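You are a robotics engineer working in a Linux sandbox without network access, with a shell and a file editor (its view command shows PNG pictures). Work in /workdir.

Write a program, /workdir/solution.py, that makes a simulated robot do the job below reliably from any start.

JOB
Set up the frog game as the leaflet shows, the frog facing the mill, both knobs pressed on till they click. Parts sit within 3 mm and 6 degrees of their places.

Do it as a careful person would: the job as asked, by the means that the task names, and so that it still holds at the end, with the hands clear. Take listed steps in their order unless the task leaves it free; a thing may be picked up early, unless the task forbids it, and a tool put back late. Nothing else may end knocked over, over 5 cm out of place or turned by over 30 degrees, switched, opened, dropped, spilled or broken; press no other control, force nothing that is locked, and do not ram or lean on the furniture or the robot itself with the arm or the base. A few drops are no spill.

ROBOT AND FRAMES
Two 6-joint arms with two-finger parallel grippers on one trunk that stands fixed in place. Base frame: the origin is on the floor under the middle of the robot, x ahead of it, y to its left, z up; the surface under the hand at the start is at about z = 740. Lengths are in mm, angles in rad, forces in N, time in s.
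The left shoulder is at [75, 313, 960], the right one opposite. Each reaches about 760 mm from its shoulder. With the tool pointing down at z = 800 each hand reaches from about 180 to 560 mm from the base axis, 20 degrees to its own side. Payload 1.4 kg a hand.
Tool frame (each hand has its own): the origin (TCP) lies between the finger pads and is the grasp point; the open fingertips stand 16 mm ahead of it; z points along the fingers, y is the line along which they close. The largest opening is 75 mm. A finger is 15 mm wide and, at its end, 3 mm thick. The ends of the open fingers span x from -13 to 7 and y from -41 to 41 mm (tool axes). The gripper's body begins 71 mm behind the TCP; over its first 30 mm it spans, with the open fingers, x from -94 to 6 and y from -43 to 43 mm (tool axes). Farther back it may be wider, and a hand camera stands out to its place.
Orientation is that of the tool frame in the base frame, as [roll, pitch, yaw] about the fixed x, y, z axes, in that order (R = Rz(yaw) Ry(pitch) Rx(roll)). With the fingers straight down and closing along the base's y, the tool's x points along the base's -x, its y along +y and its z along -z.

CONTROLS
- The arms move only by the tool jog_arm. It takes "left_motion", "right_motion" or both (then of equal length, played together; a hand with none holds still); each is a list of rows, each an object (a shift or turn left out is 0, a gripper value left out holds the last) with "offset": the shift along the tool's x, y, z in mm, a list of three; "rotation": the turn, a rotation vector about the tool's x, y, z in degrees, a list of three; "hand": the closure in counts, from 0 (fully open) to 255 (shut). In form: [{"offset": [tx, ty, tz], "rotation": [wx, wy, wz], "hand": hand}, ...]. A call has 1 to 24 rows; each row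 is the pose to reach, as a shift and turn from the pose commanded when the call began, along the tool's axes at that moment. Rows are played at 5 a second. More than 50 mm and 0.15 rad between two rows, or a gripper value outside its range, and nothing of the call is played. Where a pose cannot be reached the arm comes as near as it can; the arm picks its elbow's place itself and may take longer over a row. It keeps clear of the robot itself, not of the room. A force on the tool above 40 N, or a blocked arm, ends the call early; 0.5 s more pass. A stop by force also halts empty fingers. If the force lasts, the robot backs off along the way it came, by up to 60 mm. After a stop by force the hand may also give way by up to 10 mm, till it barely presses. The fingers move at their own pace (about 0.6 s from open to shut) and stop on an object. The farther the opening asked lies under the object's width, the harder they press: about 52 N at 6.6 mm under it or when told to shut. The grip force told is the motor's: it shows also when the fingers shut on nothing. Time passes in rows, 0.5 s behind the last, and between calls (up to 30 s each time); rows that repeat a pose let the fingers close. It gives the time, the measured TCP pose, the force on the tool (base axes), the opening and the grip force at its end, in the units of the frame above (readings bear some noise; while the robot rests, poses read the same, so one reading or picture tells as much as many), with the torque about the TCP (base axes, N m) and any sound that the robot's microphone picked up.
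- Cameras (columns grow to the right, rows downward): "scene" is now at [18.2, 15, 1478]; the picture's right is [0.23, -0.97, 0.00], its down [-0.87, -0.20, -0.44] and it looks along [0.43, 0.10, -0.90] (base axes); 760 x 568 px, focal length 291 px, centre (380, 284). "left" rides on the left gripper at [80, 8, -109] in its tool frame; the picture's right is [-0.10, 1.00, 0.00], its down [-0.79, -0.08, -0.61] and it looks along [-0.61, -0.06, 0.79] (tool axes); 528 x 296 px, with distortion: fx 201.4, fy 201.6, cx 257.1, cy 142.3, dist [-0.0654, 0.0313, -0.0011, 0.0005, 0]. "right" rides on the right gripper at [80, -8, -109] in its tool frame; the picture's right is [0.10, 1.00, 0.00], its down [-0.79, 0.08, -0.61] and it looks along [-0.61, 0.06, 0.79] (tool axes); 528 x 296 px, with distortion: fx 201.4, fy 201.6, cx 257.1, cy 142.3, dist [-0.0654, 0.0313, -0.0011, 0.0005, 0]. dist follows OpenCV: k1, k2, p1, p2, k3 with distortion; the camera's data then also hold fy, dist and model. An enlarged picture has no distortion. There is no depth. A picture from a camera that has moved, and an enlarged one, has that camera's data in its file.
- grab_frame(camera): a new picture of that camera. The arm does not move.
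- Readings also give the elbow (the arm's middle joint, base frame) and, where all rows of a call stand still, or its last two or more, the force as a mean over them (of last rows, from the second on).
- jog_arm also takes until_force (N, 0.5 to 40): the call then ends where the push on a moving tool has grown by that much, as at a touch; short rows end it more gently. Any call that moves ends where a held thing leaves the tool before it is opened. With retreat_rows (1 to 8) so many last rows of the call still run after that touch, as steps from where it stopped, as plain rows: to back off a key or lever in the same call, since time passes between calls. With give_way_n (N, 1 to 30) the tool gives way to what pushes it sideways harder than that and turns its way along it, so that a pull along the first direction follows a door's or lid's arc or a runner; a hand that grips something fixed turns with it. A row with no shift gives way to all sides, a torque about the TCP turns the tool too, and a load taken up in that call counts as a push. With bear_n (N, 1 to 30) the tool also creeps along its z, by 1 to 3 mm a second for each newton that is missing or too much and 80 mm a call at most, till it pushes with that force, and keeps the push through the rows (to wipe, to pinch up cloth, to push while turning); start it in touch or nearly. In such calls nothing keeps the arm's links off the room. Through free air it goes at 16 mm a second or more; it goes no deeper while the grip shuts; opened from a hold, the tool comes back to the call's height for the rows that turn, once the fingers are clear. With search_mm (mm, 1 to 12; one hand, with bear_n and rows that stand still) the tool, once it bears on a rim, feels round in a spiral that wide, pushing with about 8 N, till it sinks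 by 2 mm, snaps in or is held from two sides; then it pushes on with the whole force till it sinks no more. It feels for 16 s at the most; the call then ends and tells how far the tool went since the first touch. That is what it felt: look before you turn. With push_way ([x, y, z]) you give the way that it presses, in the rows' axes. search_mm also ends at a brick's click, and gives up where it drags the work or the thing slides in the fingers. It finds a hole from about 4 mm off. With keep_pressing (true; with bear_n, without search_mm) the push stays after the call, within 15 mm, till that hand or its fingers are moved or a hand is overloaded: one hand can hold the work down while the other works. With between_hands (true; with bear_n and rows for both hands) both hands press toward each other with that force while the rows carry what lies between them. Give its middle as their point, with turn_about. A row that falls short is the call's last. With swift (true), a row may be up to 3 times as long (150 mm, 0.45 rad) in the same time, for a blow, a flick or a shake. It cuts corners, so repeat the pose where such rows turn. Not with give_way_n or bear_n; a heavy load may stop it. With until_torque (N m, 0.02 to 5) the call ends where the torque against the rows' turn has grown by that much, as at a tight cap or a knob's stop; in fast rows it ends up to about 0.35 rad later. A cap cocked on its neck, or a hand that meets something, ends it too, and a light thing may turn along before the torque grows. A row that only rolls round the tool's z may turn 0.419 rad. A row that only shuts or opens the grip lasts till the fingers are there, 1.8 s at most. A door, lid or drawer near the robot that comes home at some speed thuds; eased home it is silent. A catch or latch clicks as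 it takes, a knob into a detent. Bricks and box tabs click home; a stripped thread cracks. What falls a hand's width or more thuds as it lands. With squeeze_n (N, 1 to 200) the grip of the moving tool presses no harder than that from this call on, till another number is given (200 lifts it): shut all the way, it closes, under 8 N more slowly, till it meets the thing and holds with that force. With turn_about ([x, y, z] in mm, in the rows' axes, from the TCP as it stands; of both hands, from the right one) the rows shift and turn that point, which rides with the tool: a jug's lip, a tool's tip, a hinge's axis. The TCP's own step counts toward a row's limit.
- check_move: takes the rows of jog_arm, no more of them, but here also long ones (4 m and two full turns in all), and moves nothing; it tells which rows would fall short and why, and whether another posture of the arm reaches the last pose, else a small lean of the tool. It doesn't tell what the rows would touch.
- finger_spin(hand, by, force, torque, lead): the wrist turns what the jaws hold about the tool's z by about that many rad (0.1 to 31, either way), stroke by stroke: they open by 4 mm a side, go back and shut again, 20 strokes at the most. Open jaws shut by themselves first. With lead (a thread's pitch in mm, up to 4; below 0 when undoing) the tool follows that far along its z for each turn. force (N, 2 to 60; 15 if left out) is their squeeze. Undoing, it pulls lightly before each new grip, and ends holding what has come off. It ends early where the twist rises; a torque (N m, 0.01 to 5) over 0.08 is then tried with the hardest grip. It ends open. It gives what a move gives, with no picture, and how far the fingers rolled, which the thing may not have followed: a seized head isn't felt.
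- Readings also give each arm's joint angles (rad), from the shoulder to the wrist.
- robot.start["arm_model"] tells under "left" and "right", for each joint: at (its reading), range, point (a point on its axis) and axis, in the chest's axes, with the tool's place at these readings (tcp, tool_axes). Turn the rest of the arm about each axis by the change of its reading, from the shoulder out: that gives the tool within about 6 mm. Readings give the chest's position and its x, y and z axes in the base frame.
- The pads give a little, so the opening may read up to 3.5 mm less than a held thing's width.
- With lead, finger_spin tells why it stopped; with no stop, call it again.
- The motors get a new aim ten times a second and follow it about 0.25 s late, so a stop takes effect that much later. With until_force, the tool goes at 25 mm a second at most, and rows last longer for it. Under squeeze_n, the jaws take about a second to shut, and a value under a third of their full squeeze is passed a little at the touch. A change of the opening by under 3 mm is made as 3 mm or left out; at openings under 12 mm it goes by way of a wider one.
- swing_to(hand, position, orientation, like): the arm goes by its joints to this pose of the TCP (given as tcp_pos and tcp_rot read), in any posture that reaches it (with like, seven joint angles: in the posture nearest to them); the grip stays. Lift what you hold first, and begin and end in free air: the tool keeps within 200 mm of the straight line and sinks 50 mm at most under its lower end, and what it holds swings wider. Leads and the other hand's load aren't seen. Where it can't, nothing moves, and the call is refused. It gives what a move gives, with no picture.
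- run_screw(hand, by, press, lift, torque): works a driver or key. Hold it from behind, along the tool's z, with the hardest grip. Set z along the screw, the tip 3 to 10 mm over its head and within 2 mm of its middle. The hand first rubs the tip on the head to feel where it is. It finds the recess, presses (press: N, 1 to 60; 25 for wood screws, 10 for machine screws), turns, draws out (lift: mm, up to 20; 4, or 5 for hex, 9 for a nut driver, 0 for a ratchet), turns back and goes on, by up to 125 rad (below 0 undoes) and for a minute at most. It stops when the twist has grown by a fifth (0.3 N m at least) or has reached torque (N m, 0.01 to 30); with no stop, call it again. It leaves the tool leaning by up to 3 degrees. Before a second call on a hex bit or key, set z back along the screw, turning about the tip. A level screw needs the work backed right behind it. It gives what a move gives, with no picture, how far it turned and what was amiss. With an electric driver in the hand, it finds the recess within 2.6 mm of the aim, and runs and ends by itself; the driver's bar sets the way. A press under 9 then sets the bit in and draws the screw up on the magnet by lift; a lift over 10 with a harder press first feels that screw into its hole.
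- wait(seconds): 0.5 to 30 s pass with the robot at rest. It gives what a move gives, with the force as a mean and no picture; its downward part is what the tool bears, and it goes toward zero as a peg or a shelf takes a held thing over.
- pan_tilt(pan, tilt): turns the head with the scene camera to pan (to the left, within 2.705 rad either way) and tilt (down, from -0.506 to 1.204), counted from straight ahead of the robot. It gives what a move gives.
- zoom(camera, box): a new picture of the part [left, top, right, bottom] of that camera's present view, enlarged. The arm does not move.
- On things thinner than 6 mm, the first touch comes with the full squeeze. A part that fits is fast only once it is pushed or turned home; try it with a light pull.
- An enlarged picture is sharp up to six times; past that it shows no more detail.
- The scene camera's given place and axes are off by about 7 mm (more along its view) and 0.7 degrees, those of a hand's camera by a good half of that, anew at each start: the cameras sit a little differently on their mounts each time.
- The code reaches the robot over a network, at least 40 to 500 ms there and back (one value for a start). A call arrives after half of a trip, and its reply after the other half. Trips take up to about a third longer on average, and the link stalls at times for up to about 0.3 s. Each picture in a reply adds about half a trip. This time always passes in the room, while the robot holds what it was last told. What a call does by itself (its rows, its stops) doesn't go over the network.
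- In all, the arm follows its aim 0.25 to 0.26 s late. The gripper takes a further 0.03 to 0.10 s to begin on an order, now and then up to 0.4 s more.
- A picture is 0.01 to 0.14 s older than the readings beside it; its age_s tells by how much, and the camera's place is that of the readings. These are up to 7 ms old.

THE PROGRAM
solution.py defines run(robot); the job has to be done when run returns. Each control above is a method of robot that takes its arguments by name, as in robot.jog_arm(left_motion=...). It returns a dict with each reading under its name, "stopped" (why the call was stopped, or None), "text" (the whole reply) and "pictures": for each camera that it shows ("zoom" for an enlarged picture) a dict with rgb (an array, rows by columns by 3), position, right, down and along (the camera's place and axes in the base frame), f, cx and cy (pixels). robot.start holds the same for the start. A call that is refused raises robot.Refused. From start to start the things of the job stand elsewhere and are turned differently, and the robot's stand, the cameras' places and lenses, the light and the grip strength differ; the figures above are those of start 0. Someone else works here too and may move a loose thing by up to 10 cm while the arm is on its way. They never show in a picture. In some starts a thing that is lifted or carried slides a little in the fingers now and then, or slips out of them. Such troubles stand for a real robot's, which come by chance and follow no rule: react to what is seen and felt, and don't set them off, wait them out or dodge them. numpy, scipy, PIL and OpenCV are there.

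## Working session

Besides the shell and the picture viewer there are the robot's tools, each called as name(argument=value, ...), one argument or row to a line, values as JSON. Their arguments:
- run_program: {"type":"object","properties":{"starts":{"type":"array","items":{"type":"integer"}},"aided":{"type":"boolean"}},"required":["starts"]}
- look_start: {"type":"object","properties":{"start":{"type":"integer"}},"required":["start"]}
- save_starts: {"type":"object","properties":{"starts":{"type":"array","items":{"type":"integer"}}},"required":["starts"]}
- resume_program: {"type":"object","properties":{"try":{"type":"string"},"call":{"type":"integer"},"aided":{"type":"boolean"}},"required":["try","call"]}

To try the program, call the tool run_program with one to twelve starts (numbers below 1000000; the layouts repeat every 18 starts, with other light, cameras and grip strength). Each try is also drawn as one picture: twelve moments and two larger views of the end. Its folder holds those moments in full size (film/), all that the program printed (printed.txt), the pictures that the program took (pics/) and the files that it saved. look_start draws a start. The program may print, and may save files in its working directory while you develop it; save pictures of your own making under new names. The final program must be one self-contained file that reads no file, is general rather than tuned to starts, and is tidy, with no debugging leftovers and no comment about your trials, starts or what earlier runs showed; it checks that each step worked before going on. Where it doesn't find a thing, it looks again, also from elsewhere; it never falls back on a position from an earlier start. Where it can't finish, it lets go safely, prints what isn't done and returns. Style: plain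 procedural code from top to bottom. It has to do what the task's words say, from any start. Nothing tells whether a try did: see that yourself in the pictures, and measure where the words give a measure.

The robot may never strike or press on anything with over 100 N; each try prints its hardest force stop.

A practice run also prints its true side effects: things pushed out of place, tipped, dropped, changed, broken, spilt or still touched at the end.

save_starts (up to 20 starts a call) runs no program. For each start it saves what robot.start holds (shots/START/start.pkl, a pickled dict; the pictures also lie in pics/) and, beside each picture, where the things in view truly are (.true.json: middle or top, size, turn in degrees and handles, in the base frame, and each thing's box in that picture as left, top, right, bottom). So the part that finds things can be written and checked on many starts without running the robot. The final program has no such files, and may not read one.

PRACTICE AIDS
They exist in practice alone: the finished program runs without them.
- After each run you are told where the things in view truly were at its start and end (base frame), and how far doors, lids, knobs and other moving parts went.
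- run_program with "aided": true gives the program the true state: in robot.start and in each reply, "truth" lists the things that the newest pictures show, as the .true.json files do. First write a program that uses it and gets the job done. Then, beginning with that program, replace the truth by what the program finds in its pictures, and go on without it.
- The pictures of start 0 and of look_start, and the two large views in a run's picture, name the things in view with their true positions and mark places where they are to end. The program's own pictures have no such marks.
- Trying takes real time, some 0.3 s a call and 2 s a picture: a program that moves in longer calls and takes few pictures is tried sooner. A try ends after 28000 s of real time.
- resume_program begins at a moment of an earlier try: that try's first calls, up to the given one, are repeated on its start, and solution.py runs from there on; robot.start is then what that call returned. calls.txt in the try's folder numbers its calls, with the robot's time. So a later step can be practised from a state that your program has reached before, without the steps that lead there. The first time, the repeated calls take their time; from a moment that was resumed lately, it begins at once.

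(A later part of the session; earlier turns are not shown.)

```bash
cd /workdir; cat src/f_see.py
```

```text
# ---------------------------------------------------------------- seeing

AREA = box((200, 830), (-590, 590), (TABLE, TABLE + 60))
SCENE_RATIO = 6.0
PARTS = []


def bodies_of(part, frame=None):
    return [(shape, part["pose"] if frame is None else frame) for shape in part["kind"]["shapes"]]


def corners_of(part):
    return apply(part["pose"], part["kind"]["hull"]["corners"])


def known_parts(but=None):
    return [part for part in PARTS if part is not but and part["pose"] is not None]


def furniture():
    return [(shape, WORLD[name]) for name, shape in (("board", BOARD), ("rack", RACK)) if name in WORLD]


def robot_bodies():
    bodies = []
    for hand, arm in ARMS.items():
        tool = tool_at(hand)
        bodies += fingers_at(tool, arm["opening"]) + [(HAND_BODY, tool), (HAND_CAMERAS[hand], tool)]
        bodies += links_at(hand, arm["joints"] + arm["errors"][:6])
    return bodies


def is_landmark(part):
    return part["place"] is not None and part["name"] in ("mill", "tall post", "short post")


def landmarks():
    """The board and those parts on it whose edges help to tell where a camera is."""
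    return [(BOARD, WORLD["board"])] + [body for part in PARTS if is_landmark(part) for body in bodies_of(part)]


def in_the_way(view, but=None):
    """All known bodies that may hide a part from this view; without a part, those that may hide the landmarks."""
    bodies = [body for part in known_parts(but) if but is not None or not is_landmark(part) for body in bodies_of(part)]
    bodies += furniture()[1 if but is None else 0:]
    return bodies + [(shape, frame) for shape, frame in robot_bodies() if shape is not HAND_CAMERAS.get(view["camera"])]


def enlarged(camera, whole, points, margin):
    """An enlarged view of the points, or of all that the camera sees; whole is its plain view."""
    size = whole["size"]
    middle, half = size / 2, size / 2
    if points is not None:
        pixels = project(whole, points)[0]
        middle = (pixels.max(axis=0) + pixels.min(axis=0)) / 2
        half = size * np.clip(((np.ptp(pixels, axis=0) / 2 + margin) / size).max(), 0.5 / SCENE_RATIO, 0.5)
        middle = np.clip(middle, half, size - half)
    reply = WORLD["robot"].zoom(camera=camera, box=[int(round(edge)) for edge in np.r_[middle - half, middle + half]])
    return dict(view_of(reply["pictures"]["zoom"], WORLD["gains"][camera]), camera=camera)


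def scene_view(points, margin=8):
    view = enlarged("scene", WORLD["overview"], points, margin)
    view["pose"] = WORLD["scene error"] @ view["pose"]
    return view


def camera_at(hand, joints, errors, torques):
    """The tool's pose as its camera would have it, if that sat on its mount as told."""
    return erring_tool(hand, joints, errors, torques) @ motion(errors[16:], LENS)


def hand_camera(hand):
    arm = ARMS[hand]
    return camera_at(hand, arm["joints"], arm["errors"], gravity_torques(hand, arm["joints"])) @ arm["mount"]["pose"]


def hand_view(hand, points=None, margin=25):
    arm = ARMS[hand]
    view = enlarged(hand, dict(arm["mount"], pose=hand_camera(hand)), points, margin)
    arm["joints"] = joints_for(hand, view["pose"] @ inverse(arm["mount"]["pose"]))[0]
    view["pose"] = hand_camera(hand)
    return view


def grey_gains(view):
    """The gains that make the table look grey in this view."""
    spots = box(np.linspace(200, 720, 27), np.linspace(-640, 640, 65), [TABLE])
    colours = sample(view["rgb"], project(view, spots[in_picture(view, spots)])[0])
    if len(colours) < 50:
        return np.ones(3)
    grey = np.median(colours, axis=0)
    return grey.mean() / grey


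def set_errors(hand, errors):
    ARMS[hand].update({"errors": errors, "from foot": inverse(motion(errors[10:16], shoulder(hand)))})


def sight_board(hand):
    """Learns the arm's errors from its camera's view of the board; returns whether the board was made out."""
    arm, view = ARMS[hand], hand_view(hand)
    joints, errors = arm["joints"], arm["errors"]
    torques = gravity_torques(hand, joints)
    expected = camera_at(hand, joints, errors, torques)
    rates = np.column_stack([twist_between(expected, camera_at(hand, joints, errors + step, torques)) * 100
                             for step in np.diag(ERROR_SIZE / 100)])
    unexplained = spread_of(0.5, 0.12) ** 2
    doubt = rates @ (arm["doubt"] / np.outer(ERROR_SIZE, ERROR_SIZE)) @ rates.T + unexplained
    spread = np.linalg.cholesky(doubt) * (1.3 if len(arm["sightings"]) < 2 else 2.5)
    shift, share, scatter = fit([(view, in_the_way(view))], landmarks(), spread, expected[:3, 3])
    keep_picture("sight", view, [(s, shift @ f) for s, f in landmarks()], in_the_way(view))
    log("sight", hand, share, twist_between(expected, inverse(shift) @ expected) * [1, 1, 1, 57, 57, 57], np.sqrt(np.diag(scatter)[:3]))
    if share < 0.5:
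        return False
    arm["sightings"].append((joints, torques, inverse(shift) @ expected, scatter, rates))
    # The newest sighting counts most, so that the errors are right where the arm now is.
    weights = [np.linalg.inv(seen[3] + unexplained * (0.1 if seen is arm["sightings"][-1] else 1)) for seen in arm["sightings"]]
    knowledge = np.eye(len(errors)) + sum(seen[4].T @ weight @ seen[4] for seen, weight in zip(arm["sightings"], weights))
    for _ in range(3):
        pull = sum(seen[4].T @ weight @ twist_between(camera_at(hand, seen[0], errors, seen[1]), seen[2])
                   for seen, weight in zip(arm["sightings"], weights))
        errors = errors + ERROR_SIZE * np.linalg.solve(knowledge, pull - (errors - ERROR_MEAN) / ERROR_SIZE)
    arm["doubt"] = np.linalg.inv(knowledge) * np.outer(ERROR_SIZE, ERROR_SIZE)
    set_errors(hand, errors)
    return True


def evidence(view, colour, but=None):
    """Per pixel, how much it speaks for a yet unknown thing of this colour."""
    value = likeness(view, colour) - 0.4
    bodies = in_the_way(view, but or {})
    value = np.where(silhouette(view, bodies) > 0, np.maximum(value, -0.04), value)
    alike = silhouette(view, [body for body in bodies if body[0]["colour"] == colour or (colour == "brown" and body[0] is RACK)])
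    if colour == "brown":
        top = {"pieces": [BOARD["corners"][BOARD["corners"][:, 2] == 0]]}
        alike |= silhouette(view, [(BOARD, WORLD["board"])]) - silhouette(view, [(top, WORLD["board"])]) == 1
        alike |= silhouette(view, [(BOARD["holes"], WORLD["board"])])
    if "leaflet" in WORLD:
        alike |= silhouette(view, [({"pieces": [WORLD["leaflet"]["corners"] * (1, 1, 0)]}, pose(TABLE * Z))])
    return np.where(cv2.dilate(alike, np.ones((3, 3), np.uint8)) > 0, -0.04, value).astype(np.float32)


def level_under(point):
    if "board" in WORLD and (np.abs(apply(inverse(WORLD["board"]), point)[:2]) < BOARD_HALF).all():
        return WORLD["board"][2, 3]
    return TABLE


def guesses(view, value, shape, stances):
    """Where the shape, in one of its stances on a level, covers most of the evidence: (score, pose), the best first."""
    value = np.where(silhouette(view, [({"pieces": [AREA]}, np.eye(4))]) > 0, value, np.minimum(value, 0))
    _, _, blobs, middles = cv2.connectedComponentsWithStats(cv2.dilate((value > 0.1).astype(np.uint8), np.ones((3, 3), np.uint8)))
    found = []
    for index in [k for k in np.argsort(-blobs[:, 4]) if k and blobs[k, 4] > 40][:7]:
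        for stance in stances:
            height = apply(stance, shape["middle"])[2]
            spot = on_level(view, middles[index], TABLE + height)
            spot = on_level(view, middles[index], level_under(spot) + height)
            frame = shifted(stance, spot - apply(stance, shape["middle"]))
            pixels = project(view, apply(frame, shape["corners"]))[0]
            corner, size = np.floor(pixels.min(axis=0)), np.ceil(np.ptp(pixels, axis=0)).astype(int) + 2
            window = np.maximum(blobs[index, 2:4], size) + size // 2 + 4
            start = np.round(blobs[index, :2] + (blobs[index, 2:4] - window) / 2)
            patch = cv2.getRectSubPix(value, tuple(int(n) for n in window), tuple(start + (window - 1) / 2))
            scores = cv2.matchTemplate(patch, silhouette(view, [(shape, frame)], corner, size).astype(np.float32), cv2.TM_CCORR)
            _, score, _, best = cv2.minMaxLoc(scores)
            frame = shifted(frame, on_level(view, middles[index] + start + best - corner, spot[2]) - spot)
            if frame[0, 3] < AREA[:, 0].max() - 20:
                found.append((score, frame))
    return sorted(found, key=lambda guess: -guess[0])


def stances_of(kind, rests):
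    stances = []
    for rest in rests:
        for angle in np.radians(np.arange(-180, 180, 15)):
            stance = pose(rotation=rot_z(angle)) @ rest
            if all(np.abs(stance @ twin - other).max() > 0.01 for other in stances for twin in kind["twins"]):
                stances.append(stance)
    return stances


def cover(view, part, frame):
    """The share of the part's visible skin that shows its colour, and the share that is visible."""
    shape, eye = part["kind"]["shapes"][0], view["pose"][:3, 3]
    points, normals = apply(frame, shape["skin"][:, :3]), shape["skin"][:, 3:] @ frame[:3, :3].T
    points = points[(np.sum(normals * unit(eye - points), axis=1) > 0.2) & ~hidden(points, eye, bodies_of(part, frame))]
    seen = points[in_picture(view, points) & ~hidden(points, eye, in_the_way(view, part), shrink=-1.5)]
    if len(seen) < 5:
        return 0.0, 0.0
    like = cv2.dilate(likeness(view, shape["colour"]), np.ones((3, 3), np.uint8))
    return float(np.mean(sample(like, project(view, seen)[0]) > 0.3)), len(seen) / len(points)


def fit_part(part, frame, views, spread, pivot=None, rough=True):
    """The part's pose in the views, starting from this frame, and how well it fits there, from 0 to 1."""
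    pivot = apply(frame, part["kind"]["hull"]["middle"]) if pivot is None else pivot
    shift, share, _ = fit([(view, in_the_way(view, part)) for view in views], bodies_of(part, frame), spread, pivot, rough)
    coloured = max(cover(view, part, shift @ frame)[0] for view in views)
    return shift @ frame, share * min(1.0, coloured / 0.75)


def find_parts(view):
    """Looks in a wide view for the parts whose places are unknown, and checks each find in an enlarged one."""
    dismissed = np.zeros(view["size"][::-1], bool)
    for lying in (False, True):
        for colour in ("green", "red", "blue", "yellow", "brown"):
            for _ in range(8):
                lost = {part["name"]: part for part in PARTS if part["pose"] is None and part["kind"]["colour"] == colour}
                if not lost:
                    break
                value, found = np.where(dismissed, np.float32(-0.04), evidence(view, colour)), []
                for part in lost.values():
                    kind = part["kind"]
                    rests = kind["rests"] if lying else [shifted(kind["rests"][0], 5 * Z * ("panel" in part["name"]))]
                    found += [guess + (part,) for guess in guesses(view, value, kind["shapes"][0], stances_of(kind, rests))]
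                found = sorted([guess for guess in found if guess[0] > 8], key=lambda guess: -guess[0])
                if not found:
                    break
                if not confirm(found, lying):
                    dismissed |= silhouette(view, bodies_of(found[0][2], found[0][1])) > 0
            dismissed[:] = False
            if "rack" not in WORLD and colour == "green":
                place_rack()


def confirm(found, lying):
    """Fits the best few guesses at the best one's spot to an enlarged view, and notes the one that fits."""
    best_score, best_frame, best_part = found[0]
    spot = apply(best_frame, best_part["kind"]["hull"]["middle"])
    view = scene_view(apply(best_frame, best_part["kind"]["hull"]["corners"]))
    tried, fits = [], []
    for score, frame, part in found:
        kind = part["kind"]
        near = np.linalg.norm(apply(frame, kind["hull"]["middle"]) - spot) < 35
        new = all(other is not part or np.linalg.norm(turn_vector(inverse(before) @ frame @ twin)) > 0.35
                  for other, before in tried for twin in kind["twins"])
        if near and new and score > 0.6 * best_score and len(tried) < (8 if lying else 4):
            tried.append((part, frame))
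            frame, share = fit_part(part, frame, [view], spread_of((3.5, 3.5, 0.5), (4, 4, 9) if lying else (0.4, 0.4, 9)))
            fits.append((share + 0.25 * score / best_score, share, frame, part))
    _, share, frame, part = max(fits, key=lambda result: result[0])
    log("confirm", part["name"], best_score, frame[:3, 3], np.degrees(heading(frame)), [(f[3]["name"][:5], round(f[1], 2)) for f in fits])
    if share > 0.5:
        part["pose"] = frame
        if part["name"] == "back panel":
            face_writing(part, view)
    return share > 0.5


def face_writing(part, view):
    """Turns the back panel's pose so that the side with the white writing is its -x side."""
    near_side = np.sign(apply(inverse(part["pose"]), view["pose"][:3, 3])[0])
    points = apply(part["pose"], box([3 * near_side], np.arange(-110, 110, 2), np.arange(40, 76, 2)))
    points = points[~hidden(points, view["pose"][:3, 3], in_the_way(view, part))]
    palest = sample(view["rgb"], project(view, points)[0]).min(axis=1)
    written = np.mean(palest > 1.5 * np.median(palest) + 0.05)
    log("writing", written, near_side)
    if (written > 0.03) == (near_side > 0):
        part["pose"] = part["pose"] @ pose(rotation=rot_z(np.pi))


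def place_rack():
    panels = [part["pose"] for part in known_parts() if "panel" in part["name"]]
    if len(panels) == 3:
        middle = np.mean([frame[:3, 3] for frame in panels], axis=0)
        WORLD["rack"] = pose((middle[0], middle[1], TABLE), rot_z(heading(panels[-1])))


def find_board(view):
    """Fits the board, free in all directions, to enlarged views; returns its pose as the scene camera has it."""
    stances = [pose(BOARD_HEIGHT * Z, rot_z(angle)) for angle in np.radians(np.arange(-30, 31, 6))]
    value = (likeness(view, "pale") - 0.4).astype(np.float32)
    for _, frame in guesses(view, value, BOARD, stances)[:25:4]:
        close = scene_view(apply(frame, BOARD["corners"]), 12)
        for spread in (spread_of((8, 8, 7), (0.7, 0.7, 3)), spread_of((2, 2, 6), 0.6)):
            shift, share, _ = fit([(close, in_the_way(close))], [(BOARD, frame)], spread, frame[:3, 3])
            frame = shift @ frame
        log("board", frame[:3, 3], np.degrees(turn_vector(frame)), share)
        if share > 0.6:
            return frame
    raise Setback("the board was not found")


def find_leaflet():
    """Notes the room that the leaflet may take up: all above the large white patch behind the board."""
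    view = WORLD["overview"]
    spots = box(WORLD["board"][0, 3] + np.arange(155, 355, 4), np.arange(-520, 520, 4), [TABLE]).reshape(50, -1, 3)
    level = sample(view["rgb"], project(view, spots)[0]).min(axis=2)
    white = (level > 1.17 * np.median(level)).astype(np.uint8)
    _, labels, blobs, _ = cv2.connectedComponentsWithStats(cv2.morphologyEx(white, cv2.MORPH_CLOSE, np.ones((3, 3), np.uint8)))
    if len(blobs) > 1 and blobs[1:, 4].max() > 500:
        outline = spots[labels == 1 + blobs[1:, 4].argmax()][:, :2]
        WORLD["leaflet"] = solid([prism(outline[ConvexHull(outline).vertices], 2, (TABLE, TABLE + 330))], 60)
        log("leaflet", WORLD["leaflet"]["corners"].min(0), WORLD["leaflet"]["corners"].max(0))


def move_board(frame):
    for part in PARTS:
        if part["place"] is not None:
            part["pose"] = frame @ inverse(WORLD["board"]) @ part["pose"]
    WORLD["board"] = frame


def follow_board(spread=1.5):
    """Notes where the board now lies; returns the view that was taken."""
    frame = WORLD["board"]
    view = scene_view(np.vstack([apply(frame, BOARD["corners"]), apply(frame, box((-100, 100), (-140, 140), [110]))]), 3 + spread)
    others = in_the_way(view) + landmarks()[1:]
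    shift, share, _ = fit([(view, others)], [(BOARD, frame)],
                          spread_of((spread, spread, 0.02), (0.005, 0.005, spread / 3)), frame[:3, 3])
    log("follow board", (shift @ frame)[:3, 3], np.degrees(heading(shift @ frame)), share)
    if share < 0.6:
        if spread < 20:
            return follow_board(4 * spread)
        raise Setback("the board was lost from sight")
    move_board(pose(np.r_[(shift @ frame)[:2, 3], TABLE + BOARD_HEIGHT], rot_z(heading(shift @ frame))))
    return view


def look_over():
    """Brings all poses up to date; a part that is not where it was is looked for anew."""
    follow_board()
    view = scene_view(AREA, 0)
    for part in known_parts():
        coloured, visible = cover(view, part, part["pose"])
        if visible > 0.3 and coloured < 0.7 and not look_closer(part):
            log("lost", part["name"], coloured, visible)
            part.update(pose=None, place=None)
    find_parts(view)
    for part in known_parts():
        for place in part["kind"]["places"]:
            if part["place"] is None and part["name"] != "knob" and sits_at(part, part["pose"], place):
                part.update(pose=WORLD["board"] @ place, place=place)


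def sits_at(part, frame, place):
    misses = [twist_between(WORLD["board"] @ place @ twin, frame) for twin in part["kind"]["twins"]]
    return any(np.linalg.norm(miss[:3]) < 3 and (np.linalg.norm(miss[3:]) < 0.09 or part["name"] == "wheel") for miss in misses)


def look_closer(part):
    """Checks a resting part's pose in an enlarged scene view, refining a loose one's; returns whether it is still there."""
    view = scene_view(corners_of(part))
    spin = 20 if part["name"] == "wheel" and part["place"] is not None else 0.4
    frame, share = fit_part(part, part["pose"], [view], spread_of((2.5, 2.5, 0.4), (0.4, spin, 3)))
    keep_picture(part["name"], view, bodies_of(part, frame), in_the_way(view, part))
    log("closer", part["name"], share, twist_between(part["pose"], frame) * [1, 1, 1, 57, 57, 57], cover(view, part, frame))
    if share < 0.45:
        return cover(view, part, part["pose"])[1] < 0.4
    if part["place"] is None or not sits_at(part, frame, part["place"]):
        part.update(pose=frame, place=None)
    return True
```

```bash
cd /workdir; cat src/g_plan.py src/h_board.py
```

```text
# ---------------------------------------------------------------- planning

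UNSEEN = (solid([box((200, 900), (-600, 600), (TABLE, TABLE + 115))], 60), np.eye(4))


def obstacles(but=None):
    bodies = [(part["kind"]["hull"], part["pose"]) for part in known_parts(but)] + furniture() + [ROBOT_PLATE]
    if "leaflet" in WORLD:
        bodies.append((WORLD["leaflet"], np.eye(4)))
    return bodies if "board" in WORLD else bodies + [UNSEEN]


def clearance(points, bodies, enough=25.0, floor=TABLE):
    """About how far the points stay from the bodies and the table; more than enough is not told."""
    low, high = points.min(axis=0), points.max(axis=0)
    least = min(enough, low[2] - floor)
    for shape, frame in bodies:
        middle, half = apply(frame, shape["middle"]), np.abs(frame[:3, :3]) @ shape["half"] + max(least, 0)
        if (middle - half < high).all() and (middle + half > low).all():
            near = points[(np.abs(points - middle) < half).all(axis=1)]
            if len(near):
                least = min(least, -depth_in(shape, apply(inverse(frame), near)).max())
    return least


def raised(hand, joints, rise):
    joints = joints_for(hand, shifted(arm_chain(hand, joints)[1], rise * Z))[0]
    return np.clip(joints, JOINT_LOW + [0.05, 0.05, 0.55, 0.05, 0.05, 0.05], JOINT_HIGH - 0.05)


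def route(hand, goal):
    """Joint readings along a free way to the goal, for the hand and what it holds."""
    arm = ARMS[hand]
    points = hand_points(hand, arm["opening"])
    if arm["part"]:
        points = np.vstack([points, apply(arm["hold"], arm["part"]["kind"]["points"])])
    bodies = obstacles(arm["part"]) + links_at(OTHER[hand], ARMS[OTHER[hand]]["joints"]) + [(HAND_BODY, tool_at(OTHER[hand]))]
    start, ends = arm["joints"], [tool_at(hand), tool_at(hand, goal)]
    rooms = [clearance(apply(tool, points), bodies) for tool in ends]
    best = (-np.inf, None)
    for up, down in ((0, 0), (50, 0), (0, 50), (50, 50), (110, 0), (0, 110), (110, 110), (180, 180), (260, 260)):
        way = [raised(hand, start, up)] * (up > 0) + [raised(hand, goal, down)] * (down > 0) + [goal]
        worst = 0.0
        for a, b in zip([start] + way, way):
            for joints in np.linspace(a, b, 2 + int(np.abs(b - a) @ [30, 25, 20, 12, 10, 7]))[1:]:
                if worst > best[0]:
                    tool = tool_at(hand, joints)
                    wanted = min(25, *(room + 0.15 * np.linalg.norm(tool[:3, 3] - end[:3, 3]) - 2 for room, end in zip(rooms, ends)))
                    worst = min(worst, clearance(apply(tool, points), bodies) / max(wanted, 1) - 1)
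        best = max(best, (worst, way), key=lambda option: option[0])
        if worst == 0:
            break
    if best[0] < -0.7:
        raise Setback("the %s arm has no free way" % hand)
    return best[1]


def travel(hand, tool, opening=None):
    arm = ARMS[hand]
    if opening is not None and abs(opening - arm["opening"]) > 3:
        set_fingers(hand, opening)
    arm["sag"] = np.zeros(6)
    play({hand: paced(hand, route(hand, joints_at(hand, tool)), 30 if arm["part"] else 40)})
    if np.linalg.norm(tool_at(hand)[:3, 3] - tool[:3, 3]) > 25:
        hold_still(hand)
        raise Setback("the %s arm fell short" % hand)


def park(hand):
    tool = upright_tool((250, 520 * SIDES[hand], 985), 0.3 * SIDES[hand], 0.1)
    if np.linalg.norm(tool_at(hand)[:3, 3] - tool[:3, 3]) > 40:
        travel(hand, tool)


def holds_of(kind):
    """All ways to hold a part of this kind: the tool's poses in its frame, the widths, and how much each is disliked."""
    holds = [(upright_tool(point, np.arctan2(-line[0], line[1]) + flip, lean) @ pose(-PAD - shallow * Z), width, dislike + shallow / 6)
             for point, line, width, dislike in kind["grips"] for flip in (0, np.pi) for shallow in (0, 7)
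             for lean in np.radians(np.arange(-130, 131, 6))]
    tools, widths, dislikes = map(np.array, zip(*holds))
    return {"tools": tools, "widths": widths, "dislikes": dislikes}


def station(part, holds, frame, rise, slack_needed, skews=(0,)):
    """A pose at which the part may be taken or left, with a cost for each hand, hold and twin from reach alone.

    With skews (degrees) the fingers may also come askew and turn the part as they shut.
    """
    middle = apply(frame, part["kind"]["hull"]["middle"])
    frames = np.array([motion((0, 0, 0, 0, 0, np.radians(skew)), middle) @ frame @ twin for skew in skews for twin in part["kind"]["twins"]])
    tools = frames[None] @ holds["tools"][:, None]
    lowest = np.array([[7, 0, 16, 1], [-3.5, 0, 16, 1], [105, 0, -119, 1], [90, 0, -104, 1], [-96, 0, -68, 1]])
    able = (tools[..., 2, 2] < -0.1) & (np.abs(tools[..., 2, 1]) < 0.6) & ((tools[..., 2, :] @ lowest.T).min(axis=-1) > TABLE + 2)
    lean = np.arcsin(np.clip(-tools[able][:, 2, 0], -1, 1))
    askew = np.repeat(np.abs(skews), len(part["kind"]["twins"]))[np.nonzero(able)[1]]
    costs = np.full((2,) + able.shape, np.inf)
    for side, hand in enumerate(SIDES):
        joints, slack = reach(hand, tools[able])
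        slack = np.minimum(slack, reach(hand, pose(rise * Z) @ tools[able])[1])
        cost = (np.maximum(45 - slack, 0) / 24) ** 2 + ((lean - 0.2) / 0.6) ** 2 + (joints[:, 4] / 1.2) ** 2 + (joints[:, 5] / 2.5) ** 2
        costs[side][able] = np.where(slack > slack_needed, cost + askew / 6 + (askew / 14) ** 2, np.inf)
    return {"part": part, "holds": holds, "frame": frame, "frames": frames, "costs": costs, "least": costs.min(axis=2),
            "bodies": obstacles(part), "exits": {}, "room": 2.5}


def way_out(hand, place, tool, width):
    """The best way for the open hand to and from a hold at a station: (cost, opening, that way's shift)."""
    own = [(place["part"]["kind"]["hull"], place["frame"])]
    best = (np.inf, None, None)
    for margin, dislike in ((22, 0.0), (12, 0.8)):
        opening = min(WIDEST, width + margin)
        points = apply(tool, hand_points(hand, opening))
        at_hold = clearance(points, place["bodies"], 12)
        if at_hold < place["room"] or clearance(points, own, 4, 0) < 1:
            continue
        for upward, length in ((0.4, 75), (0.0, 75), (1.0, 60), (0.2, 40)):
            way, room = length * unit(upward * Z - (1 - upward) * tool[:3, 2]), at_hold
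            if dislike + 15 / length + ((12 - room) / 4) ** 2 >= best[0] or reach(hand, shifted(tool, way))[1] < 4:
                continue
            for share in (0.15, 0.35, 0.6, 1):
                if room >= place["room"]:
                    room = min(room, clearance(points + share * way, place["bodies"], 12))
                    room *= clearance(points + share * way, own, 4, 0) >= 1
            if room >= place["room"]:
                best = min(best, (dislike + 15 / length + ((12 - room) / 4) ** 2, opening, way), key=lambda option: option[0])
    return best


def checked(place, side, hold):
    """Whether the cheapest twin's cost for this hand and hold already counts the room; if not, it does from now on."""
    twin, holds = place["costs"][side, hold].argmin(), place["holds"]
    if (side, hold, twin) in place["exits"]:
        return True
    found = way_out(list(SIDES)[side], place, place["frames"][twin] @ holds["tools"][hold], holds["widths"][hold])
    place["exits"][side, hold, twin] = found
    place["costs"][side, hold, twin] += found[0]
    place["least"][side, hold] = place["costs"][side, hold].min()
    return False


def cheapest(places):
    """The cost, hand and hold that serve all these stations best, as far as is known."""
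    totals = sum(place["least"] for place in places) + places[0]["holds"]["dislikes"]
    side, hold = np.unravel_index(totals.argmin(), totals.shape)
    return totals[side, hold], side, hold


def best_move(places, limit=np.inf):
    """The cheapest hand and hold with room at all these stations, or None if that would cost more than the limit."""
    while True:
        cost, side, hold = cheapest(places)
        if not cost < limit:
            return None
        if all(checked(place, side, hold) for place in places):
            break
    holds, ends = places[0]["holds"], []
    for place in places:
        twin = place["costs"][side, hold].argmin()
        _, opening, way = place["exits"][side, hold, twin]
        ends.append({"frame": place["frames"][twin], "opening": opening, "exit": way})
    return {"cost": cost, "hand": list(SIDES)[side], "hold": holds["tools"][hold], "width": holds["widths"][hold], "ends": ends}


def free_spots(part, avoid=()):
    """A few spots on the table, apart from each other, with the most room for the part and a hand."""
    bodies = obstacles(part) + list(avoid)
    ring = lathe([(part["kind"]["hull"]["half"][:2].max(), z) for z in (5, 25)] + [(1, 15)], sides=10)
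    options = []
    for spot in box(np.arange(260, 621, 30), np.arange(-510, 511, 30), [TABLE]):
        distance = min(np.linalg.norm((spot - shoulder(hand))[:2]) for hand in SIDES)
        room = clearance(ring + spot, bodies, 70, 0)
        if room > 18:
            options.append((room - abs(distance - 380) / 4 - np.linalg.norm(spot - part["pose"][:3, 3]) / 25, spot))
    spots = []
    for _, spot in sorted(options, key=lambda option: -option[0]):
        if len(spots) < 5 and all(np.linalg.norm(spot - other) > 100 for other in spots):
            spots.append(spot)
    return spots


def table_stations(part, holds, spots, rests):
    return [station(part, holds, shifted(stance, spot), 30, 15) for spot in spots for stance in stances_of(part["kind"], rests)]


def pick_station(part, holds):
    round_or_racked = part["name"] == "knob" or "panel" in part["name"]
    return station(part, holds, part["pose"], 30, 5, (0,) if round_or_racked else np.arange(-25, 26, 5))


def plan_move(part, target, rise):
    """The part's next move: to its target, or, where no good hold serves both ends, to a free spot on the table."""
    holds = holds_of(part["kind"])
    start, end = pick_station(part, holds), station(part, holds, target, rise, 14)
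    direct = best_move([start, end])
    limit = direct["cost"] - 4 if direct else np.inf
    if limit > 2 and "panel" not in part["name"]:
        spots, rests, best = free_spots(part), part["kind"]["rests"], None
        stops = table_stations(part, holds, spots, rests[:1])
        for bound, stop in sorted(((cheapest([start, s])[0] + cheapest([s, end])[0], s) for s in stops), key=lambda option: option[0]):
            first = best_move([start, stop], limit - cheapest([stop, end])[0]) if bound < limit else None
            second = first and best_move([stop, end], limit - first["cost"])
            if second:
                best, limit = first, first["cost"] + second["cost"]
        if not best and not direct:
            useful = [stop for stop in stops if cheapest([stop, end])[0] < np.inf]
            for stop in table_stations(part, holds, spots[:2], rests) if useful else []:
                onward = min(cheapest([stop, other])[0] for other in useful)
                first = best_move([start, stop], limit - onward) if onward < limit else None
                if first:
                    best, limit = first, first["cost"] + onward
        if best:
            return dict(best, final=False)
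    return direct and dict(direct, final=True)


def plan_aside(part, avoid):
    """A move of the part to a free spot on the table, clear of the bodies to avoid."""
    holds = holds_of(part["kind"])
    start, best = pick_station(part, holds), None
    rest = shifted(part["pose"], -np.r_[part["pose"][:2, 3], corners_of(part)[:, 2].min()])
    for stop in table_stations(part, holds, free_spots(part, avoid), [rest]):
        best = best_move([start, stop], best["cost"] - 0.3 if best else np.inf) or best
    return best and dict(best, final=False)


def landing(hand, frames, rise, twins=True):
    """The best way to leave the held part at one of these poses, as it now sits in the hand; None if there is none."""
    arm, best = ARMS[hand], None
    holds = {"tools": inverse(arm["hold"])[None], "widths": [arm["width"]], "dislikes": np.zeros(1)}
    for frame in frames:
        place = dict(station(arm["part"], holds, frame, rise, 4), room=0.5)
        place["costs"][list(SIDES).index(OTHER[hand])] = place["least"][list(SIDES).index(OTHER[hand])] = np.inf
        if not twins:
            place["costs"][..., 1:] = np.inf
            place["least"] = place["costs"][..., 0].copy()
        best = best_move([place], best["cost"] if best else np.inf) or best
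    return best and best["ends"][0]

# ---------------------------------------------------------------- getting ready, and sliding the board

WORK_X = 375.0  # with the board's middle here, the arms reach its back posts
# Poses from which the left hand's camera looks at the board to learn the arm's errors: (x, y, z) from the board, yaw, lean.
LOOKS = [((-200, 175, 150), -2.0, 0.4), ((-140, 255, 170), -1.9, -0.4), ((-270, 45, 100), -1.5, -0.2), ((-200, 45, 110), 0.5, -0.3),
         ((-120, 95, 100), 0.4, 0.9), ((30, 35, 110), -0.3, 0.7), ((50, 245, 170), -1.0, 0.8)]


def get_ready(robot):
    pictures = robot.start["pictures"]
    WORLD.update({"robot": robot, "scene error": np.eye(4), "gains": {name: grey_gains(view_of(pictures[name])) for name in pictures}})
    take_readings(robot.start)
    for hand, arm in ARMS.items():
        view = view_of(pictures[hand])
        arm["mount"] = {"pose": inverse(arm["read"]) @ view["pose"], "f": 0.97 * view["f"], "centre": view["centre"], "size": view["size"]}
        set_errors(hand, ERROR_MEAN)
        hold_still(hand)
    for hand in SIDES:
        park(hand)
    robot.pan_tilt(pan=0.0, tilt=1.03)
    WORLD["overview"] = view_of(robot.grab_frame(camera="scene")["pictures"]["scene"])
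    PARTS[:] = [{"name": name, "kind": kind, "pose": None, "place": None} for name, kind in KINDS.items() for _ in kind["places"]]


def survey():
    """Finds the board, which also puts the scene camera's pose right, and the parts."""
    seen = find_board(scene_view(AREA, 0))
    WORLD["board"] = WORLD["home"] = pose((seen[0, 3], seen[1, 3], TABLE + BOARD_HEIGHT), rot_z(heading(seen)))
    WORLD["scene error"] = WORLD["board"] @ inverse(seen)
    WORLD["overview"]["pose"] = WORLD["scene error"] @ WORLD["overview"]["pose"]
    find_leaflet()
    find_parts(scene_view(AREA, 0))


def learn_arm(hand):
    side = SIDES[hand]
    for offset, yaw, lean in LOOKS:
        tool = upright_tool(WORLD["board"][:3, 3] + np.multiply(offset, (1, side, 1)), side * yaw, lean)
        if reach(hand, tool)[1] > 5:
            travel(hand, tool, WIDEST)
            sight_board(hand)
    if len(ARMS[hand]["sightings"]) < 4:
        raise Setback("the %s hand's camera did not make out the board" % hand)


def slide_board(goal, grips):
    """Slides the board to the goal in strokes; grips holds the tools' poses in the board's frame.

    The wrists are soft, so each arm is told the force it has to bring, which grows while the board lags.
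    The board sticks when it is nudged, so all strokes are long ones.
    """
    way = unit(goal[:3, 3] - WORLD["board"][:3, 3])
    forces = dict.fromkeys(SIDES, 3.0)
    for _ in range(12):
        before = WORLD["board"]
        twist = twist_between(before, goal)
        left = twist[:3] @ way
        if left < 5:
            break
        boards = [motion(twist * share, before[:3, 3]) @ before for share in np.linspace(0, 1 / np.ceil(left / 50), 4)]
        aims = {hand: paced(hand, [pushing(hand, board @ grips[hand], forces[hand] * way) for board in boards], 6) for hand in SIDES}
        count = max(map(len, aims.values()))
        play({hand: [rows[(k + 1) * len(rows) // count - 1 if k else 0] for k in range(count)] for hand, rows in aims.items()})
        gone = np.mean([(tool_at(hand) - before @ grips[hand])[:3, 3] @ way for hand in SIDES])
        move_board(shifted(before, gone * way))
        follow_board(3)
        for hand in SIDES:
            place = (WORLD["board"] @ grips[hand])[:3, 3]
            log("slide", hand, forces[hand], ARMS[hand]["force"], twist_between(WORLD["board"] @ grips[hand], tool_at(hand)) * [1, 1, 1, 57, 57, 57])
            if np.linalg.norm(tool_at(hand)[:3, 3] - place) > 16:
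                raise Setback("the %s hand slipped off the board" % hand)
            forces[hand] += np.clip(0.2 * ((boards[-1] @ grips[hand])[:3, 3] - place) @ way, -3, 3)
    play({hand: paced(hand, [pushing(hand, WORLD["board"] @ grips[hand])], 6) for hand in SIDES})


def reach_for_board(grips, opening, back):
    """Brings both hands down to their grips on the board, this much short of them."""
    for hand in SIDES:
        travel(hand, shifted(WORLD["board"] @ grips[hand], back + 55 * Z), opening)
        sight_board(hand)
    follow_board()
    for hand in SIDES:
        tool = shifted(WORLD["board"] @ grips[hand], back)
        move(hand, [shifted(tool, 28 * Z)])
        settle(hand, shifted(tool, 28 * Z))
        move(hand, [shifted(tool, 16 * Z)], 8)
        settle(hand, shifted(tool, 16 * Z))
        move(hand, [tool], 6)


def leave_board(back):
    tools = {hand: shifted(tool_at(hand), back) for hand in SIDES}
    play({hand: paced(hand, straight(hand, [tool, shifted(tool, 60 * Z)]), 10) for hand, tool in tools.items()})
    for hand in SIDES:
        park(hand)


def pull_board():
    """Draws the board toward the robot by the front walls of its two front post sockets."""
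    grips = {hand: upright_tool((3.7 - BOARD_HALF[0], side * (POST_Y + 4), 0), -side * np.pi / 2, 0.3) @ pose((-2, 0, -6.5))
             for hand, side in SIDES.items()}
    reach_for_board(grips, 22, 0 * X)
    for hand in SIDES:
        set_fingers(hand, 0)
        log("pinch", ARMS[hand]["opening"])
    try:
        if not all(3 < arm["opening"] < 11 for arm in ARMS.values()):
            raise Setback("the fingers missed the board's wall")
        slide_board(shifted(WORLD["home"], (WORK_X - WORLD["home"][0, 3]) * X), grips)
    finally:
        for hand in SIDES:
            set_fingers(hand, 22)
        leave_board(0 * X)


def push_board():
    """Pushes the board back to where it lay, with shut fingers on its front face."""
    grips = {hand: pose((-BOARD_HALF[0] - 2.5, side * 135, -22), rot_y(-0.28)) @ upright_tool((0, 0, 0), -side * np.pi / 2, 0.15)
             @ pose((-2, 0, -16)) for hand, side in SIDES.items()}
    reach_for_board(grips, 0, -7 * X)
    try:
        slide_board(WORLD["home"], grips)
    finally:
        leave_board(-10 * X)
```

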